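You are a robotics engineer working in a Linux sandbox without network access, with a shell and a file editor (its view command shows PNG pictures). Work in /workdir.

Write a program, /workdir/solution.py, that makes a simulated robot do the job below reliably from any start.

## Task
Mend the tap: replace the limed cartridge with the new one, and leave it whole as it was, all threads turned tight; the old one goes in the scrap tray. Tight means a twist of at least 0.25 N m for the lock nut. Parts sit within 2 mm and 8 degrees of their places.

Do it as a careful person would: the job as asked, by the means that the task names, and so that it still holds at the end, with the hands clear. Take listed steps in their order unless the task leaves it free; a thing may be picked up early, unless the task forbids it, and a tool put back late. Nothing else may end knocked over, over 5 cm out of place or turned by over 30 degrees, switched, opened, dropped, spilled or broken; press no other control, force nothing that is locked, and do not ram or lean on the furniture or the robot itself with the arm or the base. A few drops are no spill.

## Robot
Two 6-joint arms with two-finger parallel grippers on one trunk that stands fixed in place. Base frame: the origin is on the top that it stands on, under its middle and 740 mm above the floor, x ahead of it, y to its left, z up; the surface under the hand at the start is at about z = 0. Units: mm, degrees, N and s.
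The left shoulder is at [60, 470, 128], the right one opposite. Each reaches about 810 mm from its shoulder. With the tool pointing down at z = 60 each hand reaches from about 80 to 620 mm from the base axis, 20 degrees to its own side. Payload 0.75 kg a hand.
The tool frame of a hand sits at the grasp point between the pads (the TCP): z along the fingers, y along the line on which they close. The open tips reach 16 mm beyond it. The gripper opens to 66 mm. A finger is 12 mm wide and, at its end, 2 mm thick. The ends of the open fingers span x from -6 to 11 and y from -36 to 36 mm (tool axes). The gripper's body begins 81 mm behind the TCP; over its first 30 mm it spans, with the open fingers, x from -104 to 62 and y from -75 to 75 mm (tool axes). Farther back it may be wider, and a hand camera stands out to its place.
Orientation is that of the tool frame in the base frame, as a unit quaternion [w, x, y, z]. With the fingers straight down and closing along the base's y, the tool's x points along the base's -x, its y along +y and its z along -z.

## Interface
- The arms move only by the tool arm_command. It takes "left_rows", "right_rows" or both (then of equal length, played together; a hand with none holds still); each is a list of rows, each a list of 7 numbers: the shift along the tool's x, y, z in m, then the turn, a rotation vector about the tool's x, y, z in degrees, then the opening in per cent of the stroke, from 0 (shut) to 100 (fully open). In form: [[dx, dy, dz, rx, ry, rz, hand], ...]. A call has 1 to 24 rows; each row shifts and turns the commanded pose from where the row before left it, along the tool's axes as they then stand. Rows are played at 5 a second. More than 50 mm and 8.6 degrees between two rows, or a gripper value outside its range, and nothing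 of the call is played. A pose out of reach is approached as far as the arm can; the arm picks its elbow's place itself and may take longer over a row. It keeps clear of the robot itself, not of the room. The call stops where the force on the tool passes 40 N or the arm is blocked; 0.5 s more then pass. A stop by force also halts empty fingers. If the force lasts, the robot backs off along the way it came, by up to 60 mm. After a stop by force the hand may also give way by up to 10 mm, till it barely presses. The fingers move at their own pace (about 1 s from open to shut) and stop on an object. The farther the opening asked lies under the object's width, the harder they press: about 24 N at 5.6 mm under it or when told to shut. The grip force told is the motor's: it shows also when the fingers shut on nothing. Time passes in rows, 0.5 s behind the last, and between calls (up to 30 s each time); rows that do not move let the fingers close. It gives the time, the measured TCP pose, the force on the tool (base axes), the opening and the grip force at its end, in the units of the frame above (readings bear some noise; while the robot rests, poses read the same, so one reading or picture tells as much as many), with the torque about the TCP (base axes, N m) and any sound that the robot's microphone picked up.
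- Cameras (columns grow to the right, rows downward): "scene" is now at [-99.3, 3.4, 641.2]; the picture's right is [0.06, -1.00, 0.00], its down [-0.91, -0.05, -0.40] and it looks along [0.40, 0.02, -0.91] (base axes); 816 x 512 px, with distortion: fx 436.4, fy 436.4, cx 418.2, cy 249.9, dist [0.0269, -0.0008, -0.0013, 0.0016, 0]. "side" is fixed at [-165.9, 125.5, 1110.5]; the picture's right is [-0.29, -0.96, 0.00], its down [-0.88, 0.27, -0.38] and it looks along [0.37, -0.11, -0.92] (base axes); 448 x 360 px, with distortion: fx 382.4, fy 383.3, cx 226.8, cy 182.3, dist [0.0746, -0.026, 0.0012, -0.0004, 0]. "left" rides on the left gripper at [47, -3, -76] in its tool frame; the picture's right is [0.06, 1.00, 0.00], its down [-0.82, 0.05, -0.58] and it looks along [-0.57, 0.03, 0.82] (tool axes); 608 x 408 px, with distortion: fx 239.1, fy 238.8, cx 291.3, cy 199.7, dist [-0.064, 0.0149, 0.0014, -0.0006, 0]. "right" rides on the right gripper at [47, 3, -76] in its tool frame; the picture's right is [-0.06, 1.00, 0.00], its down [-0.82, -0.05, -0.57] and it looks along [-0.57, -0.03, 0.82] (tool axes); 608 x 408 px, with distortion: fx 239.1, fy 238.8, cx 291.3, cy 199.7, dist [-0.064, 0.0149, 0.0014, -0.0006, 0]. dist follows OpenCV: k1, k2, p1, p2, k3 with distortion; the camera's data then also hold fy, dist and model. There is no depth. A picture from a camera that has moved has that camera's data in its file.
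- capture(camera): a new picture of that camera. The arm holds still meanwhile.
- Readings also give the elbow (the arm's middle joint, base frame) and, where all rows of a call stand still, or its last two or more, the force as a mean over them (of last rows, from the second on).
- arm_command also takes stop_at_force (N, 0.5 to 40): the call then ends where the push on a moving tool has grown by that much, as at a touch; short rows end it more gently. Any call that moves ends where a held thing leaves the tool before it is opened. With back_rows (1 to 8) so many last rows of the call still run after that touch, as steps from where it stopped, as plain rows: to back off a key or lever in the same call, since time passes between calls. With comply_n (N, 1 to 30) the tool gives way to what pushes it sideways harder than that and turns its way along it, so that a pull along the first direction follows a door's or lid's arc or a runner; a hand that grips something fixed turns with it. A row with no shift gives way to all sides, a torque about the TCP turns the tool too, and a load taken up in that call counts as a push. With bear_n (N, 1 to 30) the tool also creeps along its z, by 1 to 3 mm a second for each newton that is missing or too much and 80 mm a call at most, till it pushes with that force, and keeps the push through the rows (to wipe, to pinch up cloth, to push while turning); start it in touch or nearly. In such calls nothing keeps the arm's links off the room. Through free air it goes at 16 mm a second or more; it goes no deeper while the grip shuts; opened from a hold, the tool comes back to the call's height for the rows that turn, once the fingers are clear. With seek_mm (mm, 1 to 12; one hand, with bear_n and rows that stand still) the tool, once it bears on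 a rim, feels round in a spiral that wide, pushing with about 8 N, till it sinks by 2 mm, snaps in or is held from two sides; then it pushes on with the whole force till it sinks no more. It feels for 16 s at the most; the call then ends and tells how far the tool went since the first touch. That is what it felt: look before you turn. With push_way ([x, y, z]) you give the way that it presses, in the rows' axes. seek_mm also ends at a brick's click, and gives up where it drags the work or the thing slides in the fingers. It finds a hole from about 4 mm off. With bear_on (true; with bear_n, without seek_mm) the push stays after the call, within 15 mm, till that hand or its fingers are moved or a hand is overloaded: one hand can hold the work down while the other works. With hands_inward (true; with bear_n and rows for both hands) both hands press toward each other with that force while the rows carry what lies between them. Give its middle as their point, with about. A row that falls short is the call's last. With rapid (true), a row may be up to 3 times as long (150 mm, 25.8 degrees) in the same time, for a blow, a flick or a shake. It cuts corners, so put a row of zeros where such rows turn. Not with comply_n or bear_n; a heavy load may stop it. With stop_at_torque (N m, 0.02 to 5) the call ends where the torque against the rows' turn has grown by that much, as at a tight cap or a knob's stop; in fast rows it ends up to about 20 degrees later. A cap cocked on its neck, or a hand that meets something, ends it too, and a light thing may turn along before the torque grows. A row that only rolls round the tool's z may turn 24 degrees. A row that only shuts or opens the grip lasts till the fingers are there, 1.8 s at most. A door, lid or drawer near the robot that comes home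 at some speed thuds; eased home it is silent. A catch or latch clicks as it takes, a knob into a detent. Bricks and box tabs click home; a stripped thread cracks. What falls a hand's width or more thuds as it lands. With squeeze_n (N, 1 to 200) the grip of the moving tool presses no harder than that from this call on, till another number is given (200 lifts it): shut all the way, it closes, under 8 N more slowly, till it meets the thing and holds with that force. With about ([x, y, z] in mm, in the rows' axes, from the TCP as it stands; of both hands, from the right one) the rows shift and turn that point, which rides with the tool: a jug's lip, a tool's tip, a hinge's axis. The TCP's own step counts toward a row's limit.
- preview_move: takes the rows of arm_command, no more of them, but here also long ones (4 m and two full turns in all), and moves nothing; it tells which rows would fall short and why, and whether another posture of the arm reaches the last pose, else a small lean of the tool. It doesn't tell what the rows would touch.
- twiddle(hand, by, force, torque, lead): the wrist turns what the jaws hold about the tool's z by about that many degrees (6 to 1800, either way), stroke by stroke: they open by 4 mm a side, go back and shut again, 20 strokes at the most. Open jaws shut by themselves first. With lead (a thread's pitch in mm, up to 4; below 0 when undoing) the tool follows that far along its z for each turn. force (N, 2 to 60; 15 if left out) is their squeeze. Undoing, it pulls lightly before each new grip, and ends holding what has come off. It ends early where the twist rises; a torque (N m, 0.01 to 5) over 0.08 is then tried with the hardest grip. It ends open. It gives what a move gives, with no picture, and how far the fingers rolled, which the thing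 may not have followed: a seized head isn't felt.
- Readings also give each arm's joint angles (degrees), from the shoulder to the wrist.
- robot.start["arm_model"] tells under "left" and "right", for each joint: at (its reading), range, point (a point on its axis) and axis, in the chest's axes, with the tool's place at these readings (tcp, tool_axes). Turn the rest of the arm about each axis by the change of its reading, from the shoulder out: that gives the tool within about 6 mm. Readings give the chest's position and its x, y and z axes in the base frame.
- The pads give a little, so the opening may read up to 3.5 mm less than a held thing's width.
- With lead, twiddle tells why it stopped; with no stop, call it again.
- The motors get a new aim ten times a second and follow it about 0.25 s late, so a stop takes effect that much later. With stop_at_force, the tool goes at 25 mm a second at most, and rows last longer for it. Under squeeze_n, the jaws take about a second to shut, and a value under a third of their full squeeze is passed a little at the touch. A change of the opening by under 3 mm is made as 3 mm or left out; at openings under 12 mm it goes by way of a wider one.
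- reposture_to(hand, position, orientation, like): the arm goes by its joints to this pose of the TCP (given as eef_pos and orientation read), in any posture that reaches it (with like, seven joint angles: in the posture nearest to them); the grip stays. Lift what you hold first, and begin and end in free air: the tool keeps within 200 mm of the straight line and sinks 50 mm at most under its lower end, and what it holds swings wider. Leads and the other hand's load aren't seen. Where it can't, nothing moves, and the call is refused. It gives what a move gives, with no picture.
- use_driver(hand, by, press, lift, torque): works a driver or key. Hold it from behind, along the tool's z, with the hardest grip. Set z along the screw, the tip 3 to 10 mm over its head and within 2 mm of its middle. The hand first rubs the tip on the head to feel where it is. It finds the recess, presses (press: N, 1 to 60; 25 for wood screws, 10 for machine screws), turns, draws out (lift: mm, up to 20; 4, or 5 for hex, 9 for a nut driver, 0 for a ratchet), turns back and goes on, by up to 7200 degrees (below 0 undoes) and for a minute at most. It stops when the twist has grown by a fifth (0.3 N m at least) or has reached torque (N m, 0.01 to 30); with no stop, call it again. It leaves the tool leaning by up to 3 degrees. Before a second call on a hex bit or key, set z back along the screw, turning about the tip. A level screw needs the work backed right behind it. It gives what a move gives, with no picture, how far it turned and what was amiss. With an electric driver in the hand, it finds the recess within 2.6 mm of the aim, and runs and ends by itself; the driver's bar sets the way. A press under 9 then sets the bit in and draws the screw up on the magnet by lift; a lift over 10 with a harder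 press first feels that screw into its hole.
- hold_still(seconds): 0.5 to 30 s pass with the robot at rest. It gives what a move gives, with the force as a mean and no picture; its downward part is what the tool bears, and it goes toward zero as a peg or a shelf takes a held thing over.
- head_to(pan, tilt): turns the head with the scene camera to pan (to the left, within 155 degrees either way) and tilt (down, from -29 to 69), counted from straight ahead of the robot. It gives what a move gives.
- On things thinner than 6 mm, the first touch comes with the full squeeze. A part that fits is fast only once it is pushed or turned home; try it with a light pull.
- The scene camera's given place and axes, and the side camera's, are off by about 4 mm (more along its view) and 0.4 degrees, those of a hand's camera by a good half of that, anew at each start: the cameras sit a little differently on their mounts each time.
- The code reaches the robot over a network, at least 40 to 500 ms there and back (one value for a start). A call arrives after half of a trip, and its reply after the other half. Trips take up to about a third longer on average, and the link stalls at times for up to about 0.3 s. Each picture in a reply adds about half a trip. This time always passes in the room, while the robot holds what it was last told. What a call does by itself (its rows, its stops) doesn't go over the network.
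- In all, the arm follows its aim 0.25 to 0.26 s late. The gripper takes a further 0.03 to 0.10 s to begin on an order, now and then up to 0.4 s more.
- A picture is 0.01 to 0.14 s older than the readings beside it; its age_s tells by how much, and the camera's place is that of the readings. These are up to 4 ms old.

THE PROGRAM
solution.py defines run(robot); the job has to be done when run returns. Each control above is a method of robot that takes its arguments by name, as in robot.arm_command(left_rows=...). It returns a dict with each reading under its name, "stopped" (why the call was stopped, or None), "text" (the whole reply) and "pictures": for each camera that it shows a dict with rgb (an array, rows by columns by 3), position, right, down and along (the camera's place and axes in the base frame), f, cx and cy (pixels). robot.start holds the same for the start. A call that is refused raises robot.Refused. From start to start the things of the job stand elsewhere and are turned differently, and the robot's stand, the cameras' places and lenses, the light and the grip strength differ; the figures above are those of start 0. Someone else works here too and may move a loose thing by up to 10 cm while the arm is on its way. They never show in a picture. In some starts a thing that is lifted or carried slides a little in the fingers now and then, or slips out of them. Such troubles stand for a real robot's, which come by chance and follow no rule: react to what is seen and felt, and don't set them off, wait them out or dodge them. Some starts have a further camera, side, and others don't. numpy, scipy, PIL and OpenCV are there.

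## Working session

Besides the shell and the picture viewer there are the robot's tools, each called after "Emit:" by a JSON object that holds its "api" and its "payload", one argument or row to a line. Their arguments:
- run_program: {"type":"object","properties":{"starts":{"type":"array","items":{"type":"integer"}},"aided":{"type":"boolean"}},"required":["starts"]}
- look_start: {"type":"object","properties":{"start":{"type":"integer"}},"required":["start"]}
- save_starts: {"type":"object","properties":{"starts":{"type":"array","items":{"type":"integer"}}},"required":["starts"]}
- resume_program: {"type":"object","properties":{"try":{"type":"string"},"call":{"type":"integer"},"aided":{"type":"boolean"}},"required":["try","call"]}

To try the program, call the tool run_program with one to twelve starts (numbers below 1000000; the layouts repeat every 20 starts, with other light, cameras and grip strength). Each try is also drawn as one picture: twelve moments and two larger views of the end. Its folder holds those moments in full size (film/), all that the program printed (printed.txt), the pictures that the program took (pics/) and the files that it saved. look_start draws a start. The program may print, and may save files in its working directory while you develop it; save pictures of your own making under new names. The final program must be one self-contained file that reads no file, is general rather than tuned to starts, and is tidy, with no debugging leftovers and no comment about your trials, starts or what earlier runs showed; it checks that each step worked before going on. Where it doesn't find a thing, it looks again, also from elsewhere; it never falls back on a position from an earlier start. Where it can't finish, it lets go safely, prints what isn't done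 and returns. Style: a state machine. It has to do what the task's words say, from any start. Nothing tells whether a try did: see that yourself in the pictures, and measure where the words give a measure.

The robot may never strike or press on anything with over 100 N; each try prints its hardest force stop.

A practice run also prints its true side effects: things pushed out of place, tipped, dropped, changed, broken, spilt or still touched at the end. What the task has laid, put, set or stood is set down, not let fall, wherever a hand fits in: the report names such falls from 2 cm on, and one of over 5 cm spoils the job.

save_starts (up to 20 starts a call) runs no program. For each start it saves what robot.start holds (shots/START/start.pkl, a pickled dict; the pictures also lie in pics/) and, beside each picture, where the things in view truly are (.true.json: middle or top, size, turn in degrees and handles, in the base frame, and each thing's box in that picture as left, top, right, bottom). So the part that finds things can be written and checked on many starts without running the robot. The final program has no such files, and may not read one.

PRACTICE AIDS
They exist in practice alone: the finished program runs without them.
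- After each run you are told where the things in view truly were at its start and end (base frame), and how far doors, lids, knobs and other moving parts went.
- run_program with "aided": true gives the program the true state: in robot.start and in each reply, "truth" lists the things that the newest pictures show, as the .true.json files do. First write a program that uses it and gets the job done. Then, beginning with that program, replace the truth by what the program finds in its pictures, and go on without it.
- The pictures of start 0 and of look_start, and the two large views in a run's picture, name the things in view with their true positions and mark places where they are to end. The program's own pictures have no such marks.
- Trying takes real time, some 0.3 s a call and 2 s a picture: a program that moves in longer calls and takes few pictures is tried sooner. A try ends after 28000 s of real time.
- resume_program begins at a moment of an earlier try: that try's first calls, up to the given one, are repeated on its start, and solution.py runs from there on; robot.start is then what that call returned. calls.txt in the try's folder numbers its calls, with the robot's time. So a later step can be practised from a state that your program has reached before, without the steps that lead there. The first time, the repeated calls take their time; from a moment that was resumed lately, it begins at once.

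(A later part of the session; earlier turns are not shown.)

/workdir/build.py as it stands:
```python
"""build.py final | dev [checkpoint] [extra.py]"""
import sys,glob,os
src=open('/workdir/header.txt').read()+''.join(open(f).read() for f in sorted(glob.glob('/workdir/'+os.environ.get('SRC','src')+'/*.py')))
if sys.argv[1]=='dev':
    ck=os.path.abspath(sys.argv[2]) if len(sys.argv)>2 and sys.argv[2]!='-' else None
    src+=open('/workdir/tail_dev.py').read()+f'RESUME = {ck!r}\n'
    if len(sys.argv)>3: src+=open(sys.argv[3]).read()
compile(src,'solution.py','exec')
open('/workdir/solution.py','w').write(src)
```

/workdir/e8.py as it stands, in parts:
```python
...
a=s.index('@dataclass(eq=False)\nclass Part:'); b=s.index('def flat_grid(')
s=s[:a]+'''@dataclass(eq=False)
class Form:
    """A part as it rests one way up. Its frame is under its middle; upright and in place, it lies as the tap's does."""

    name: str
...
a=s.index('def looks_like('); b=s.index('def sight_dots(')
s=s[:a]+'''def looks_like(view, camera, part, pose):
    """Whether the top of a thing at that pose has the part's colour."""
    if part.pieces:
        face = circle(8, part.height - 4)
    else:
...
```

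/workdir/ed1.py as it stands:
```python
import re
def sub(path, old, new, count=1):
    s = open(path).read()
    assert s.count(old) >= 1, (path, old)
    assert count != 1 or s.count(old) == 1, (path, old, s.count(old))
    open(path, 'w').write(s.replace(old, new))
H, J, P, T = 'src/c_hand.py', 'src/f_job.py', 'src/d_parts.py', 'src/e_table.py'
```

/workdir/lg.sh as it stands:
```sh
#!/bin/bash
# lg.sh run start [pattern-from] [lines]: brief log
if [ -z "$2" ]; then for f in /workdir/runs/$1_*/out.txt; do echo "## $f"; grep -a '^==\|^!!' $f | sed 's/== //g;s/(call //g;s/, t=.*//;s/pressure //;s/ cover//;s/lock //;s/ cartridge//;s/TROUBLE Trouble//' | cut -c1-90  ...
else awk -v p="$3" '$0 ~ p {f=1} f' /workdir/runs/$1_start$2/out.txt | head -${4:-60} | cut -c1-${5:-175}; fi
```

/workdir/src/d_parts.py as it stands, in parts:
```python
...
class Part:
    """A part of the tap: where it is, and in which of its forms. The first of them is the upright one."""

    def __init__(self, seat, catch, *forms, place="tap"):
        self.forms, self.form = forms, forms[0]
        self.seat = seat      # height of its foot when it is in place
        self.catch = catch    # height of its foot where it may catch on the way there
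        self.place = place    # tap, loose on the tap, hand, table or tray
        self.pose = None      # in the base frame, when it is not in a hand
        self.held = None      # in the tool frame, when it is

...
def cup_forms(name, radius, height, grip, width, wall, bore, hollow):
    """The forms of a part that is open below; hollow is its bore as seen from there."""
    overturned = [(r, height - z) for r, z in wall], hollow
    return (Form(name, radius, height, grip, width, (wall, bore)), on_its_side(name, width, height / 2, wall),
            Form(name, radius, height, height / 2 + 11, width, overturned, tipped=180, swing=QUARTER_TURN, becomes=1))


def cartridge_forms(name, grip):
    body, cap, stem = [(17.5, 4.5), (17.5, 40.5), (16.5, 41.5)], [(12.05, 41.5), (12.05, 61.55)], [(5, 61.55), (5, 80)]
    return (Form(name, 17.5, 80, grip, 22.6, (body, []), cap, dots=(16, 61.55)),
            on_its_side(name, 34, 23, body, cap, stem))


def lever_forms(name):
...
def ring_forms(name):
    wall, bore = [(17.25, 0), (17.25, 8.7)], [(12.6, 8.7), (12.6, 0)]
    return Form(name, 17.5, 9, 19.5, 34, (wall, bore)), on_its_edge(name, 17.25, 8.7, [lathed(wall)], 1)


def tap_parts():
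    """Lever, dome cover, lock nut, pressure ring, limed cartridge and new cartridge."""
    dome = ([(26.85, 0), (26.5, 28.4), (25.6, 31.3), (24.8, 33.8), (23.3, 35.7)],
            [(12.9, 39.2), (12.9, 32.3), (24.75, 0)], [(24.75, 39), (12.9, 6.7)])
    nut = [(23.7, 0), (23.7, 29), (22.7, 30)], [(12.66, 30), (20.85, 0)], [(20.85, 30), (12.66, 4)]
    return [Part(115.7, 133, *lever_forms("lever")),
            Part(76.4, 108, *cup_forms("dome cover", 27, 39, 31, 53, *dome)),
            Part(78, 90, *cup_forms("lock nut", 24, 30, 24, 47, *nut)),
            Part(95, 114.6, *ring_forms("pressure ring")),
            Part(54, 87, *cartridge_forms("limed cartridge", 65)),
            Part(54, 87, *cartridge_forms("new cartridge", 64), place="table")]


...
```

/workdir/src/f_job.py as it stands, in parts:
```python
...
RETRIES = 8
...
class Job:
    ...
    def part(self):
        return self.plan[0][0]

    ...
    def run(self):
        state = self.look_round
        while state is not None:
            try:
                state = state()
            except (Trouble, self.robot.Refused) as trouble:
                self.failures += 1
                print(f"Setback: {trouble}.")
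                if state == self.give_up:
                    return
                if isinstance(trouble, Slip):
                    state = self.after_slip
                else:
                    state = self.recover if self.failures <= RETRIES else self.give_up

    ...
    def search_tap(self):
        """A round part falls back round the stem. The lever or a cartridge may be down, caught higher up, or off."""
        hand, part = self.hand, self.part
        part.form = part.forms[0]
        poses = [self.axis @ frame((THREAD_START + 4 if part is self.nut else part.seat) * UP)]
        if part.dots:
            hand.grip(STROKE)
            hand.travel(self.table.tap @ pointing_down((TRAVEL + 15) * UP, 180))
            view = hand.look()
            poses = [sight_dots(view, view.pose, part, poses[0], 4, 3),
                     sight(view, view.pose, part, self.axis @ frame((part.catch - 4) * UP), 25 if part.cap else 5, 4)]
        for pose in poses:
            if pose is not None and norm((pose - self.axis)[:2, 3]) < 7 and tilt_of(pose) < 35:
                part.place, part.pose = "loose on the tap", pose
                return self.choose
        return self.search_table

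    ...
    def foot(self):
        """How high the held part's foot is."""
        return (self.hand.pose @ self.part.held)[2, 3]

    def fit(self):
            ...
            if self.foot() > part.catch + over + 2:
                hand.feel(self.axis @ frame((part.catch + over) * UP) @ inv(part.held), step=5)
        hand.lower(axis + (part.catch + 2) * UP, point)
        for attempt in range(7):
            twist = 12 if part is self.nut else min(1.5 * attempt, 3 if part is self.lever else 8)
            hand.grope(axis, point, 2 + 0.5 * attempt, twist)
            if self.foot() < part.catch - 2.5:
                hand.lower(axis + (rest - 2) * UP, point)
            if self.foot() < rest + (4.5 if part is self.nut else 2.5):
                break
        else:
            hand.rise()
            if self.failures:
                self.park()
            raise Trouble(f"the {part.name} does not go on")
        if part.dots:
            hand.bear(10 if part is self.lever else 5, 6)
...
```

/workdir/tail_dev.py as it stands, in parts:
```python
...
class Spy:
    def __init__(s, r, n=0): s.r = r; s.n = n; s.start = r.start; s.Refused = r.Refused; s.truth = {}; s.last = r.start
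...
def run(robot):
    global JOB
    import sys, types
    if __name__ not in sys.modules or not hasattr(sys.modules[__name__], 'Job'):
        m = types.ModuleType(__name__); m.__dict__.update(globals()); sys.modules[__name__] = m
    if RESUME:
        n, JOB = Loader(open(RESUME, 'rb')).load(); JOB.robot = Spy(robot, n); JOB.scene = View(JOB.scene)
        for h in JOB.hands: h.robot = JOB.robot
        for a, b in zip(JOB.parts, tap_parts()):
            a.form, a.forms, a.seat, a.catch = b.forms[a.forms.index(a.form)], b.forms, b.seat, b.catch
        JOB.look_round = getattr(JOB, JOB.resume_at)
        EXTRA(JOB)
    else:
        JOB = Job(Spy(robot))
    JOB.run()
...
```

```bash
cd /workdir && python3 - <<'E'
from ed1 import *
sub(P, """    def __init__(self, seat, catch, *forms, place="tap"):
        self.forms, self.form = forms, forms[0]
        self.seat = seat      # height of its foot when it is in place
        self.catch = catch    # height of its foot where it may catch on the way there
""", """    def __init__(self, seat, catch, slack, *forms, place="tap"):
        self.forms, self.form = forms, forms[0]
        self.seat = seat      # height of its foot when it is in place
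        self.catch = catch    # height of its foot where it may catch on the way there
        self.slack = slack    # this close to its seat, there is nothing more for it to catch on
""")
sub(P, """    return [Part(115.7, 133, *lever_forms("lever")),
            Part(76.4, 108, *cup_forms("dome cover", 27, 39, 31, 53, *dome)),
            Part(78, 90, *cup_forms("lock nut", 24, 30, 24, 47, *nut)),
            Part(95, 114.6, *ring_forms("pressure ring")),
            Part(54, 87, *cartridge_forms("limed cartridge", 65)),
            Part(54, 87, *cartridge_forms("new cartridge", 64), place="table")]
""", """    return [Part(115.7, 133, 7.0, *lever_forms("lever")),
            Part(76.4, 108, 4.5, *cup_forms("dome cover", 27, 39, 31, 53, *dome)),
            Part(78, 90, 4.5, *cup_forms("lock nut", 24, 30, 24, 47, *nut)),
            Part(95, 114.6, 4.5, *ring_forms("pressure ring")),
            Part(54, 87, 2.5, *cartridge_forms("limed cartridge", 65)),
            Part(54, 87, 2.5, *cartridge_forms("new cartridge", 64), place="table")]
""")
sub(J, "            if self.foot() < rest + (4.5 if part is self.nut else 2.5):", "            if self.foot() < rest + part.slack:")
sub('tail_dev.py', "a.form, a.forms, a.seat, a.catch = b.forms[a.forms.index(a.form)], b.forms, b.seat, b.catch", "a.form, a.forms, a.seat, a.catch, a.slack = b.forms[a.forms.index(a.form)], b.forms, b.seat, b.catch, b.slack")
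E
./lg.sh 054 24 'fit lock nut .call 372' 45 150 | sed 's/  */ /g;s/{.*//'; python3 build.py dev - x_right.py
```

```text
== fit lock nut (call 372, t=713)
 [373] l12 [-0.9 -0.8 181.5][-0.1 0.3] y-179.8 F=[-6 11 -5] Mz=-0.08 w=46.4 
 [375] LOOK lock nut=[ 0.2 -1.3 173. ]/-33.0/t1
 sight_round lock nut: [3.3 0.2 22.1][-0.2 -0.2] y-180.0 
 [376] l2 [-2. -1.5 178.9][-0.4 0.3] y179.8 F=[ 7 -11 2] Mz=0.04 w=46.4 
 [377] l9 sforce=12 [-2.9 0.6 136.5][-0.2 0.5] y179.3 F=[ 6 -11 1] Mz=-0.03 w=46.4 
 [378] l4 sforce=12 [-2.8 0.1 121.7][-0.1 0.2] y179.8 F=[ 7 -10 0] Mz=-0.06 w=46.4 
 [379] l2 [-3.1 0.1 119.2][-0.1 0.2] y179.7 F=[ 8 -10 0] Mz=-0.05 w=46.4 
 [380] l2 [-3. -0.4 118.3][-0. 0.1] y179.7 F=[ 5 -7 0] Mz=-0.03 w=46.4 
 [381] l2 [-3.4 0.2 114.6][-0.1 0.2] y179.8 F=[ 7 -9 -1] Mz=0.01 w=46.4 
 [382] l23 bear_n=1.8 [-2.9 0.3 111.1][0.6 -0.5] y179.3 F=[ 3 -4 4] Mz=-0.11 w=46.4 
 [383] l23 bear_n=1.8 [-2.9 0.3 110.9][0.6 -0.6] y179.5 F=[-2 4 -4] Mz=-0.13 w=46.4 
 [384] l23 bear_n=1.8 [-4.3 0.3 110.4][0.6 -0.9] y179.4 F=[-3 4 0] Mz=-0.12 w=47.2 
 [385] l23 bear_n=1.8 [-4.4 0.3 110.1][0.8 -0.7] y179.3 F=[-2 4 -2] Mz=-0.09 w=47.2 
 [386] l23 bear_n=1.8 [-3.5 0.3 109.5][1.1 -0.7] y179.2 F=[0 0 1] Mz=-0.11 w=46.4 
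 [387] l2 [-3.5 0.2 109.5][1.1 -0.7] y179.3 F=[0 0 5] Mz=-0.13 w=46.4 
 [388] l2 [-3.6 0.2 109.6][1. -0.7] y179.3 F=[-2 4 2] Mz=-0.09 w=46.4 
 [389] l2 [-3.5 0.2 109.4][1.1 -0.7] y179.3 F=[ 4 -4 10] Mz=-0.08 w=46.4 
 [390] l23 bear_n=1.8 [-3.6 0.4 109.5][1. -0.6] y179.2 F=[ 1 -1 -1] Mz=-0.17 w=46.4 
 [391] l2 [-3.6 0.3 109.4][1. -0.6] y179.3 F=[ 5 -5 4] Mz=-0.12 w=46.4 
 [392] l2 [-3.6 0.4 109.3][1.1 -0.7] y179.3 F=[ 4 -4 3] Mz=-0.12 w=46.4 
 [393] l2 [-3.6 0.4 109.3][1.1 -0.7] y179.3 F=[ 4 -3 4] Mz=-0.1 w=46.4 
 [394] l2 [-3.6 0.4 109.3][1.1 -0.7] y179.3 F=[ 8 -13 10] Mz=-0.1 w=46.4 
 [395] l23 bear_n=1.8 [-8.2 0.2 109.2][0.4 -0.2] y178.7 F=[ 5 -9 -1] Mz=-0.23 w=47.2 
 [396] l2 [-8.3 0. 109.2][0.8 0.] y178.9 F=[ 3 -6 4] Mz=-0.14 w=47.2 
 [397] l2 [-8.2 0. 109.1][0.8 0.] y178.8 F=[ 5 -11 9] Mz=-0.06 w=47.2 
 [398] l8 [-10.5 5.1 154.4][-1.2 3.3] y179.4 F=[-4 4 -2] Mz=-0.02 w=0.0 STOP row 8 (left hand): the held thing left the tool; the co 
!! TROUBLE Slip the lock nut slipped
== after_slip lock nut (call 398, t=778)
 [399] l1 opening=0 [-10.2 4.5 154.5][-1.1 3.1] y179.4 F=[ 3 -5 0] Mz=0.03 w=0.0 
 [400] l1 opening=53 [-10.3 3.9 152.8][-1.2 2.9] y179.3 F=[ 4 -8 2] Mz=0.08 w=52.9 
 [401] l5 [-11.1 5.8 197.5][-1.2 3.1] y179.3 F=[-7 10 -4] Mz=0.01 w=52.9 
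== search_tap lock nut (call 401, t=783)
== pull lock nut (call 401, t=783)
 [402] l1 opening=65 [-10.4 3.3 196.5][-1.3 3.] y179.2 F=[ 4 -7 4] Mz=0.06 w=65.2 
 [403] l4 [-3.4 -1.1 142.4][-0.5 0.9] y179.8 F=[ 6 -11 3] Mz=-0.11 w=65.2 
 [404] l4 sforce=12 [-1.3 0.1 115.][-0.1 0.2] y-179.8 F=[ 6 -10 1] Mz=0.01 w=65.2 
 [405] l2 [-1.2 0.5 113.4][-0. 0.] y-179.8 F=[ 5 -8 0] Mz=0.01 w=65.2 
 [406] l2 [-0.9 -0.2 110.][0.1 -0.2] y-179.7 F=[ 4 -8 2] Mz=-0.06 w=65.2 
 [407] l1 opening=0 [0. 0.2 108.8][0.4 -0.5] y-179.7 F=[ 6 -8 2] Mz=-0.02 w=46.4 
 [408] l3 sforce=16 [-0.2 0.2 108.8][0.6 -0.9] y-179.6 F=[ 4 -6 6] Mz=0.04 w=46.4 STOP row 3 (left hand): the force on the tool changed by as 
 [409] l3 sforce=19 [-0.2 0.2 109.][0.5 -0.5] y-180.0 F=[ 4 -7 6] Mz=0.01 w=46.4 STOP row 3 (left hand): the force on the tool changed by as 
 [410] l3 sforce=23 [-0.5 0.3 109.5][0.5 -0.5] y-179.7 F=[-2 2 0] Mz=0.09 w=46.4 STOP row 3 (left hand): the force on the tool changed by as 
!! TROUBLE Trouble the lock nut does not come off
== recover lock nut (call 410, t=798)
```

Emit:
{"api": "run_program", "payload": {
  "starts": [33,34,36,37],
  "aided": true
}}

```text
start 33: the program ran to its end; ended at 1471 s after 641 calls; force stops 0; side effects: mx nut was dropped, not set down; mx cartridge was dropped, not set down; mx lever was dropped, not set down; picture: runs/059_start33/film.png
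truly, at the start (base frame, mm): cartridge middle [221.0, 274.0, 40.0], turned -34.0 degrees; dome cover middle [338.0, 120.0, 95.0], turned -90.0 degrees; tap lever middle [304.0, 120.0, 132.0], turned -90.0 degrees; scrap tray top [172.0, -59.0, 4.0], turned -84.0 degrees; toilet roll middle [518.0, -500.0, 49.0], turned -11.0 degrees; leaflet middle [551.0, 73.0, 133.0], turned -93.0 degrees
truly, at the end (base frame, mm): cartridge middle [188.0, 225.0, 40.0], turned 161.0 degrees; pressure ring middle [395.0, 284.0, 5.0], turned -89.0 degrees; dome cover middle [330.0, 347.0, 19.0], turned -72.0 degrees; tap lever middle [373.0, 472.0, 17.0], turned 35.0 degrees; lock nut middle [346.0, 211.0, 15.0], turned -38.0 degrees; limed cartridge middle [205.0, -28.0, 44.0], turned -92.0 degrees; scrap tray top [172.0, -59.0, 4.0], turned -84.0 degrees; toilet roll middle [518.0, -500.0, 49.0], turned -11.0 degrees
Setback: dropped.
The lever is on the table.
Setback: dropped.
The dome cover is on the table.
Setback: dropped.
The lock nut is on the table.
Setback: dropped.
The pressure ring is on the table.
Setback: dropped.
Setback: the limed cartridge is not to be found.
The limed cartridge is in the tray.
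Setback: dropped.
Setback: the new cartridge has yet to be stood up.
Setback: the dome cover has yet to be stood up.
Setback: the lever has yet to be stood up.
The tap is mended.

start 34: the program ran to its end; ended at 998 s after 510 calls; force stops 0; side effects: mx lever was dropped, not set down; mx nut was dropped, not set down; mx cartridge was dropped, not set down; mx limed was dropped, not set down; picture: runs/059_start34/film.png
truly, at the start (base frame, mm): cartridge middle [400.0, 49.0, 40.0], turned -55.0 degrees; dome cover middle [338.0, 170.0, 95.0], turned -90.0 degrees; tap lever middle [304.0, 170.0, 132.0], turned -90.0 degrees; scrap tray top [207.0, -9.0, 4.0], turned -116.0 degrees; toilet roll middle [518.0, -450.0, 49.0], turned -11.0 degrees; leaflet middle [589.0, 233.0, 133.0], turned -97.0 degrees; scrap tray middle [207.0, -9.0, 15.0], turned -116.0 degrees
truly, at the end (base frame, mm): cartridge middle [177.0, 229.0, 40.0], turned 93.0 degrees; pressure ring middle [263.0, 234.0, 5.0], turned -91.0 degrees; dome cover middle [334.0, 310.0, 19.0], turned -90.0 degrees; tap lever middle [395.0, 520.0, 17.0], turned -36.0 degrees; lock nut middle [418.0, 299.0, 15.0], turned -34.0 degrees; limed cartridge middle [202.0, -15.0, 22.0], turned 90.0 degrees; scrap tray top [207.0, -9.0, 4.0], turned -116.0 degrees; toilet roll middle [518.0, -450.0, 49.0], turned -11.0 degrees; leaflet middle [592.0, 233.0, 133.0], turned -97.0 degrees
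Setback: dropped.
The lever is on the table.
Setback: dropped.
The dome cover is on the table.
Setback: dropped.
The lock nut is on the table.
Setback: dropped.
The pressure ring is on the table.
Setback: dropped.
The limed cartridge is in the tray.
Setback: dropped.
Setback: the new cartridge has yet to be stood up.
Setback: the lever has yet to be stood up.
The tap is mended.

start 36: the program ran to its end; ended at 2233 s after 974 calls; force stops 0; side effects: mx limed on the floor; mx limed was dropped, not set down; mx nut was dropped, not set down; mx lever was dropped, not set down; picture: runs/059_start36/film.png
truly, at the start (base frame, mm): cartridge middle [303.0, 162.0, 40.0], turned 114.0 degrees; dome cover middle [288.0, 20.0, 95.0], turned -90.0 degrees; tap lever middle [254.0, 20.0, 132.0], turned -90.0 degrees; scrap tray top [208.0, -261.0, 4.0], turned -78.0 degrees; leaflet middle [520.0, -36.0, 133.0], turned -111.0 degrees; scrap tray middle [208.0, -261.0, 15.0], turned -78.0 degrees
truly, at the end (base frame, mm): cartridge middle [403.0, 305.0, 40.0], turned -105.0 degrees; pressure ring middle [363.0, 181.0, 5.0], turned -92.0 degrees; dome cover middle [203.0, 256.0, 19.0], turned -102.0 degrees; tap lever middle [203.0, 354.0, 17.0], turned -175.0 degrees; lock nut middle [196.0, 126.0, 15.0], turned -36.0 degrees; scrap tray top [208.0, -263.0, 4.0], turned -77.0 degrees; toilet roll middle [468.0, -600.0, 49.0], turned -11.0 degrees; scrap tray middle [208.0, -263.0, 15.0], turned -77.0 degrees; airer arm middle [548.0, -320.0, 6.0], turned 6.0 degrees
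Setback: dropped.
The lever is on the table.
Setback: dropped.
The dome cover is on the table.
Setback: dropped.
The lock nut is on the table.
Setback: dropped.
The pressure ring is on the table.
Setback: dropped.
Setback: the limed cartridge is not to be found.
Setback: the limed cartridge is not to be found.
Setback: the limed cartridge is not to be found.
Setback: the limed cartridge is not to be found.
Setback: the limed cartridge is not to be found.
Setback: dropped.
Setback: the new cartridge has yet to be stood up.
The tap is mended.

start 37: the program ran to its end; ended at 728 s after 345 calls; force stops 0; side effects: none; picture: runs/059_start37/film.png
truly, at the start (base frame, mm): cartridge middle [207.0, 380.0, 40.0], turned -162.0 degrees; dome cover middle [288.0, 170.0, 95.0], turned -90.0 degrees; tap lever middle [254.0, 170.0, 132.0], turned -90.0 degrees; scrap tray top [194.0, -15.0, 4.0], turned -96.0 degrees; toilet roll middle [468.0, -450.0, 49.0], turned -11.0 degrees; leaflet middle [500.0, 221.0, 133.0], turned -93.0 degrees
truly, at the end (base frame, mm): cartridge middle [326.0, 523.0, 40.0], turned -8.0 degrees; pressure ring middle [352.0, 292.0, 5.0], turned -81.0 degrees; dome cover middle [308.0, 274.0, 19.0], turned -81.0 degrees; tap lever middle [268.0, 360.0, 17.0], turned -70.0 degrees; lock nut middle [70.0, 207.0, 15.0], turned -34.0 degrees; limed cartridge middle [210.0, 9.0, 44.0], turned -91.0 degrees; scrap tray top [194.0, -15.0, 4.0], turned -96.0 degrees; toilet roll middle [468.0, -450.0, 49.0], turned -11.0 degrees; leaflet middle [500.0, 221.0, 133.0], turned -93.0 degrees
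Setback: dropped.
The lever is on the table.
Setback: dropped.
The dome cover is on the table.
Setback: dropped.
The lock nut is on the table.
Setback: dropped.
The pressure ring is on the table.
Setback: dropped.
The limed cartridge is in the tray.
Setback: dropped.
Setback: the new cartridge has yet to be stood up.
The tap is mended.
```

```bash
cd /workdir; ./lg.sh 059 | cut -c1-1500; grep -a "new_things" runs/059_*/out.txt | cut -c1-170; ./lg.sh 059 33 'DROP limed' 60 150 | sed 's/  */ /g;s/{.*//' | grep -v '^ \[[0-9]*\] [lr]'; ./lg.sh 059 36 'DROP limed' 30 150 | sed 's/  */ /g;s/{.*//'
```

```text
## /workdir/runs/059_start33/out.txt
look_round lever 0;survey lever 0;pull lever 26;park lever 35;!! DROP lever [60.6 145.3 184.][-0.3 -0.6] y-179.2;!! TROUBLE Slip dropped;after_slip lever 38;search_table lever 41;pull dome 59;park dome 69;!! DROP dome [1.2 145.4 184.3][-0.5 -0.4] y179.4;!! TROUBLE Slip dropped;after_slip dome 72;search_table dome 75;unscrew nut 93;pull nut 135;park nut 143;!! DROP nut [-1.5 146.3 187.][0.2 -0.9] y-179.8;!! TROUBLE Slip dropped;after_slip nut 146;search_table nut 149;pull ring 157;park ring 170;!! DROP ring [59.2 179.6 183.1][0.3 -0.7] y179.8;!! TROUBLE Slip dropped;after_slip ring 173;search_table ring 176;pull limed 184;scrap limed 193;!! DROP limed [-165.8 -177.6 187.1][0.6 0.1] y179.6;!! TROUBLE Slip dropped;after_slip limed 196;search_table limed 199;!!  the limed is not to be found;recover limed 287;search_table limed 288;fetch new 293;fit new 312;!! DROP new [-12.1 16. 181.1][-0. 0.4] y-174.2;!! TROUBLE Slip dropped;after_slip new 313;search_tap new 316;search_table new 320;fetch new 339;park new 356;!!  the new has yet to be stood up;recover new 366;search_table new 367;fetch new 376;turn_over new 394;!! UPRIGHT new;!! UPRIGHT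 ring;!! UPRIGHT nut;fetch dome 446;park dome 464;!!  the dome has yet to be stood up;recover dome 474;search_table dome 475;fetch dome 483;turn_over dome 500;!! UPRIGHT dome;fetch lever 557;park lever 576;!!  the lever has yet to be stood up;recover lever 586;search_table lever 587;fetch lever 595;turn_over lever 612;!! UPRIGHT lever;finish  640;
## /workdir/runs/059_start34/out.txt
look_round lever 0;survey lever 0;pull lever 26;park lever 34;!! DROP lever [-5.1 143.1 183.9][0.7 -0.8] y-179.3;!! TROUBLE Slip dropped;after_slip lever 37;search_table lever 40;pull dome 60;park dome 69;!! DROP dome [-5. 158.4 183.1][0.7 -0.3] y-179.9;!! TROUBLE Slip dropped;after_slip dome 72;search_table dome 75;unscrew nut 88;pull nut 134;park nut 142;!! DROP nut [90.2 142.4 184.7][0.5 0.1] y-179.6;!! TROUBLE Slip dropped;after_slip nut 145;search_table nut 148;pull ring 156;park ring 170;!! DROP ring [-111.7 95.1 183.3][1.5 -0.6] y-179.0;!! TROUBLE Slip dropped;after_slip ring 173;search_table ring 176;pull limed 184;scrap limed 193;!! DROP limed [-133.3 -179.6 184.5][1.1 -0.1] y-179.2;!! TROUBLE Slip dropped;after_slip limed 196;search_table limed 199;fetch limed 222;scrap limed 241;check_tray limed 253;fetch new 257;fit new 277;!! DROP new [-2.1 2.1 181.6][-0.1 -0.1] y-179.7;!! TROUBLE Slip dropped;after_slip new 278;search_tap new 281;search_table new 285;fetch new 303;park new 322;!!  the new has yet to be stood up;recover new 332;search_table new 333;fetch new 341;turn_over new 358;!! UPRIGHT new;!! UPRIGHT ring;!! UPRIGHT nut;!! UPRIGHT dome;fetch lever 423;park lever 442;!!  the lever has yet to be stood up;recover lever 452;search_table lever 453;fetch lever 461;turn_over lever 478;!! UPRIGHT lever;finish  509;
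## /workdir/runs/059_start36/out.txt
look_round lever 0;survey lever 0;pull lever 27;park lever 35;!! DROP lever [-128.7 144.6 187.][0.9 -0.5] y-179.1;!! TROUBLE Slip dropped;after_slip lever 38;search_table lever 41;pull dome 59;park dome 71;!! DROP dome [-129.1 143.9 183.8][0.3 -0.6] y-179.5;!! TROUBLE Slip dropped;after_slip dome 74;search_table dome 77;unscrew nut 85;pull nut 129;park nut 136;!! DROP nut [-117. 133.7 182.7][0.2 -0.5] y-179.0;!! TROUBLE Slip dropped;after_slip nut 139;search_table nut 142;pull ring 150;park ring 165;!! DROP ring [105.7 191.5 182.8][-0.2 -0.4] y-179.8;!! TROUBLE Slip dropped;after_slip ring 168;search_table ring 171;pull limed 179;scrap limed 190;!! DROP limed [-96.4 -110.1 189.4][2.4 -8.2] y-179.9;!! TROUBLE Slip dropped;after_slip limed 193;search_table limed 196;!!  the limed is not to be found;recover limed 308;search_table limed 309;!!  the limed is not to be found;recover limed 417;search_table limed 418;!!  the limed is not to be found;recover limed 562;search_table limed 563;!!  the limed is not to be found;recover limed 677;search_table limed 678;!!  the limed is not to be found;!! GAVE UP limed;fetch new 806;fit new 826;!! DROP new [3.5 36.1 183.6][0.1 0.3] y-128.8;!! TROUBLE Slip dropped;after_slip new 827;search_table new 830;fetch new 848;park new 867;!!  the new has yet to be stood up;recover new 878;search_table new 879;fetch new 888;turn_over new 904;!! UPRIGHT new;!! UPRIGHT ring;!! UPRIGHT nut;!! UPRIGHT dome;!! UPRIGHT lever;finish  973;
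## /workdir/runs/059_start37/out.txt
look_round lever 0;survey lever 0;pull lever 25;park lever 34;!! DROP lever [2.1 133.3 184.7][0.2 -0.8] y179.9;!! TROUBLE Slip dropped;after_slip lever 37;search_table lever 40;pull dome 48;park dome 58;!! DROP dome [-2.1 119.8 184.7][1. -0.7] y-179.8;!! TROUBLE Slip dropped;after_slip dome 61;search_table dome 64;unscrew nut 72;pull nut 112;park nut 120;!! DROP nut [-213.5 38.5 182.6][1.8 -0.7] y-179.9;!! TROUBLE Slip dropped;after_slip nut 123;search_table nut 126;pull ring 134;park ring 147;!! DROP ring [61. 145.7 182.4][-0.4 -0.7] y-179.9;!! TROUBLE Slip dropped;after_slip ring 150;search_table ring 153;pull limed 161;scrap limed 170;!! DROP limed [-93.9 -185.3 183.6][0.4 0.1] y-179.9;!! TROUBLE Slip dropped;after_slip limed 173;search_table limed 176;fetch new 180;fit new 199;!! DROP new [-45.5 118.5 180.3][0. 0.2] y-18.9;!! TROUBLE Slip dropped;after_slip new 200;search_table new 203;fetch new 223;park new 244;!!  the new has yet to be stood up;recover new 253;search_table new 254;fetch new 263;turn_over new 280;!! UPRIGHT new;!! UPRIGHT ring;!! UPRIGHT nut;!! UPRIGHT dome;!! UPRIGHT lever;finish  344;
runs/059_start33/out.txt:      new_things [[42, 302]]
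runs/059_start33/out.txt:      new_things [[-16, 316]]
runs/059_start33/out.txt:      new_things [[17, 310], [75, 158], [-65, 260], [1, 124]]
runs/059_start33/out.txt:      new_things [[-131, 88], [17, 310], [75, 158], [-63, 258], [1, 124]]
runs/059_start34/out.txt:      new_things [[-16, 352]]
runs/059_start34/out.txt:      new_things [[-149, 59], [69, 167], [-3, 397], [-15, 185], [-21, 319], [-97, 337]]
runs/059_start34/out.txt:      new_things [[101, -29], [69, 169], [-3, 397], [-89, 83], [-13, 187], [-19, 319]]
runs/059_start36/out.txt:      new_things [[-80, 302], [110, 36]]
runs/059_start36/out.txt:      new_things [[-48, 81], [-68, 179], [-114, 269], [-52, 275], [82, -99]]
runs/059_start36/out.txt:      new_things [[-48, 81], [-64, 177], [-114, 269], [-52, 275], [82, -99]]
runs/059_start36/out.txt:      new_things [[-82, 63], [-64, 177], [-52, 275], [-114, 269], [82, -99]]
runs/059_start36/out.txt:      new_things [[-48, 81], [-68, 179], [-114, 269], [-52, 275], [82, -99]]
runs/059_start36/out.txt:      new_things [[-48, 81], [-64, 177], [-114, 269], [-52, 275], [84, -101]]
runs/059_start36/out.txt:      new_things [[116, 43], [-48, 81], [-68, 179], [52, 101], [94, 155], [-114, 269]]
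runs/059_start37/out.txt:      new_things [[-264, 129], [-244, 167], [48, 145], [-32, 217], [-218, 79]]
!! DROP limed cartridge [-165.8 -177.6 187.1][0.6 0.1] y179.6
!! TROUBLE Slip dropped
== after_slip limed cartridge (call 196, t=414)
== search_table limed cartridge (call 199, t=419)
 [203] LOOK limed cartridge=[-128.5 -147.3 44. ]/-92.0/t0
 find_tray [-167.4 -181.6 0.][0. 0.] y-84.0
 something_in False 
 [207] LOOK limed cartridge=[-128.5 -147.3 44. ]/-92.0/t0
 sight_cartridge limed cartridge: None 
 sight_fallen limed cartridge: None 
 identify None
 [212] LOOK limed cartridge=[-128.5 -147.3 44. ]/-92.0/t0
 sight_cartridge limed cartridge: None 
 sight_fallen limed cartridge: None 
 identify None
 new_things [[17, 310], [75, 158], [-65, 260], [1, 124]]
 [218] LOOK limed cartridge=[-128.5 -147.3 44. ]/-92.0/t0
 sight_cartridge limed cartridge: None 
 sight_fallen limed cartridge: None 
 identify None
 [222] LOOK limed cartridge=[-128.5 -147.3 44. ]/-92.0/t0
 sight_cartridge limed cartridge: None 
 sight_fallen limed cartridge: None 
 identify None
 [226] LOOK limed cartridge=[-128.5 -147.3 44. ]/-92.0/t0
 sight_cartridge limed cartridge: None 
 sight_fallen limed cartridge: None 
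 identify None
 [230] LOOK limed cartridge=[-128.5 -147.3 44. ]/-92.0/t0
 sight_cartridge limed cartridge: None 
 sight_fallen limed cartridge: None 
 identify None
 [234] LOOK limed cartridge=[-128.5 -147.3 44. ]/-92.0/t0
 sight_cartridge limed cartridge: None 
 sight_fallen limed cartridge: None 
 identify None
 [238] LOOK limed cartridge=[-128.5 -147.3 44. ]/-92.0/t0
!! DROP limed cartridge [-96.4 -110.1 189.4][2.4 -8.2] y-179.9
!! TROUBLE Slip dropped
== after_slip limed cartridge (call 193, t=350)
 [194] l1 opening=0 [-96. -110.6 196.7][2.7 -9.2] y-179.9 F=[0 2 0] Mz=-0.01 w=0.0 
 [195] l1 opening=28.6 [-94.6 -110.3 197.9][2.6 -9.4] y-179.8 F=[-1 2 0] Mz=-0.05 w=29.1 
 [196] l3 [-94.4 -112.2 205.6][3. -11.3] y-179.9 F=[-2 6 -1] Mz=-0.07 w=29.1 
== search_table limed cartridge (call 196, t=354)
 [197] l1 opening=66 [-93.2 -113.1 201.3][3.2 -11.] y-179.9 F=[ 1 -5 2] Mz=-0.03 w=66.0 
 [199] LOOK limed cartridge=[-676.8 -82.9 -722. ]/80.0/t90
 find_tray [-77.1 -287.6 0.][0. 0.] y-78.0
 something_in False 
 [200] l1 opening=66 [-93.1 -112.8 201.][3.2 -10.9] y-179.7 F=[ 1 -4 1] Mz=-0.06 w=66.0 
 [201] l3 [-44.6 -118.8 178.3][3.5 -12.6] y-179.9 F=[-1 5 0] Mz=0.1 w=66.0 
 [203] LOOK limed cartridge=[-676.8 -82.9 -722. ]/80.0/t90
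 sight_cartridge limed cartridge: None 
 sight_fallen limed cartridge: None 
 identify None
 [204] l1 opening=66 [-44.6 -119. 178.4][3.5 -12.6] y-179.9 F=[-2 5 0] Mz=0.09 w=66.0 
 [205] l13 [-77.1 -85.2 170.5][0.5 -1.3] y-109.8 F=[ 3 -10 0] Mz=-0.07 w=66.0 
 [207] LOOK limed cartridge=[-676.8 -82.9 -722. ]/80.0/t90
 sight_cartridge limed cartridge: None 
 sight_fallen limed cartridge: None 
 identify None
 [208] l3 [-77.7 -84.5 180.][1.1 -2.9] y-109.8 F=[-1 7 -3] Mz=-0.03 w=66.0 
 [209] l20 [28.3 456.5 286.8][-0.7 -1.8] y-45.0 F=[-4 -1 -2] Mz=0.05 w=66.0 
 new_things [[-48, 81], [-68, 179], [-114, 269], [-52, 275], [82, -99]]
 [211] l1 opening=66 [28.6 456.7 287.1][-0.7 -1.7] y-45.0 F=[-3 0 -2] Mz=0.08 w=66.0 
 [212] l24 [-2. 138.7 192.][-0.2 0.9] y-160.5 F=[-3 5 -2] Mz=0.06 w=66.0 
 [213] l5 [-7.7 84.6 175.][-0.1 1.2] y-180.0 F=[-3 5 -2] Mz=0.08 w=66.0 
 [215] LOOK
```

```bash
cd /workdir && python3 - <<'E'
from ed1 import *
sub(J, """            except (Trouble, self.robot.Refused) as trouble:
                self.failures += 1
                print(f"Setback: {trouble}.")
                if state == self.give_up:
                    return
                if isinstance(trouble, Slip):
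                    state = self.after_slip
""", """            except Exception as trouble:
                self.failures += 1
                print(f"Setback: {trouble}.")
                if state == self.give_up:
                    return
                if isinstance(trouble, Slip) and self.failures <= 2 * RETRIES:
                    state = self.after_slip
""")
sub(J, """        part.form = part.forms[0]
        poses = [""", """        part.form = part.forms[0]
        self.threaded |= part is self.nut
        poses = [""")
E
grep -a -B1 "Slip the" runs/04[4-9]_*/out.txt runs/05*/out.txt | grep -av "^--" | sed 's/  */ /g;s/runs.//;s/.out.txt//;s/F=.*w=/w=/' | cut -c1-130 | paste - - | sed 's/\t[^ ]*TROUBLE Slip//;s/STOP row.*\t//' | cut -c1-190; grep -h "slipped" runs/051_*/printed.txt | sort | uniq -c
```

```text
046_start12- [28] l13 sforce=12 [75.6 141.2 41.][1.1 -0.9] y-178.6 w=0.0 046_start12:!! TROUBLE Slip the lever slipped
048_start16- [462] l8 [1.2 76.2 178.8][-0. 1.1] y-179.9 w=0.0 048_start16:!! TROUBLE Slip the lock nut slipped
048_start16:!! TROUBLE Slip the lock nut slipped	048_start22- [79] l12 sforce=12 [-231.5 120. 108.4][0.1 0.4] y-179.9 w=11.2 STOP row 7 (left hand): the held thing left the tool; 
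048_start22:!! TROUBLE Slip the dome cover slipped	049_start46- [195] r12 [-72.9 -129. 146.4][-0. -0.2] y-125.5 w=0.0 STOP row 9 (right hand): the held thing left the tool; the c {'
049_start46:!! TROUBLE Slip the limed cartridge slipped	049_start49- [429] l17 [85. 144.6 64.4][-0.1 0.3] y179.7 w=0.0 STOP row 6 (left hand): the held thing left the tool; the co {'stop
049_start49:!! TROUBLE Slip the lever slipped	049_start60- [36] l8 [69.1 118.5 186.8][-0.3 -0.7] y-178.3 w=0.0 STOP row 5 (left hand): the held thing left the tool; the co {'st
049_start60:!! TROUBLE Slip the lever slipped	049_start60- [155] l9 sforce=16 [0.9 -0.5 148.4][-0.1 -0.6] y-179.3 w=8.0 STOP row 8 (left hand): the held thing left the tool; th
049_start60:!! TROUBLE Slip the limed cartridge slipped	050_start1- [104] l7 [-1.1 -1.3 184.][0.4 -0.2] y178.7 w=0.0 STOP row 7 (left hand): the held thing left the tool; the co {'stoppe
050_start1:!! TROUBLE Slip the lock nut slipped	050_start1- [150] l3 [-0.5 0.8 183.1][-0.1 0.3] y-179.9 w=0.0 STOP row 3 (left hand): the held thing left the tool; the co {'stopp
050_start1:!! TROUBLE Slip the limed cartridge slipped	054_start22- [61] l13 sforce=12 [-134.9 182.5 67.2][0. -0.] y179.9 w=13.6 STOP row 11 (left hand): the held thing left the tool; t
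054_start22:!! TROUBLE Slip the dome cover slipped	054_start24- [398] l8 [-10.5 5.1 154.4][-1.2 3.3] y179.4 w=0.0 STOP row 8 (left hand): the held thing left the tool; the co {'stop
054_start24:!! TROUBLE Slip the lock nut slipped	054_start25- [33] l3 [-2.6 2.2 183.4][-0.2 0.2] y-179.3 w=0.0 STOP row 3 (left hand): the held thing left the tool; the co {'heard
054_start25:!! TROUBLE Slip the lever slipped	054_start29- [117] l7 [-3.1 2.3 183.7][0.1 0.8] y179.4 w=0.0 STOP row 7 (left hand): the held thing left the tool; the co {'stoppe
054_start29:!! TROUBLE Slip the lock nut slipped	054_start29- [173] l9 sforce=16 [-3.7 1. 157.6][-0.3 0.8] y179.2 w=0.0 STOP row 9 (left hand): the held thing left the tool; the c
054_start29:!! TROUBLE Slip the limed cartridge slipped	054_start31- [595] l17 [-26.5 175.9 100.4][0.1 -0.1] y161.7 w=0.0 STOP row 10 (left hand): the held thing left the tool; the c {'s
054_start31:!! TROUBLE Slip the lever slipped	
      1 Setback: the limed cartridge slipped.
```

```bash
cd /workdir && python3 build.py dev -
```

```text
(no output)
```

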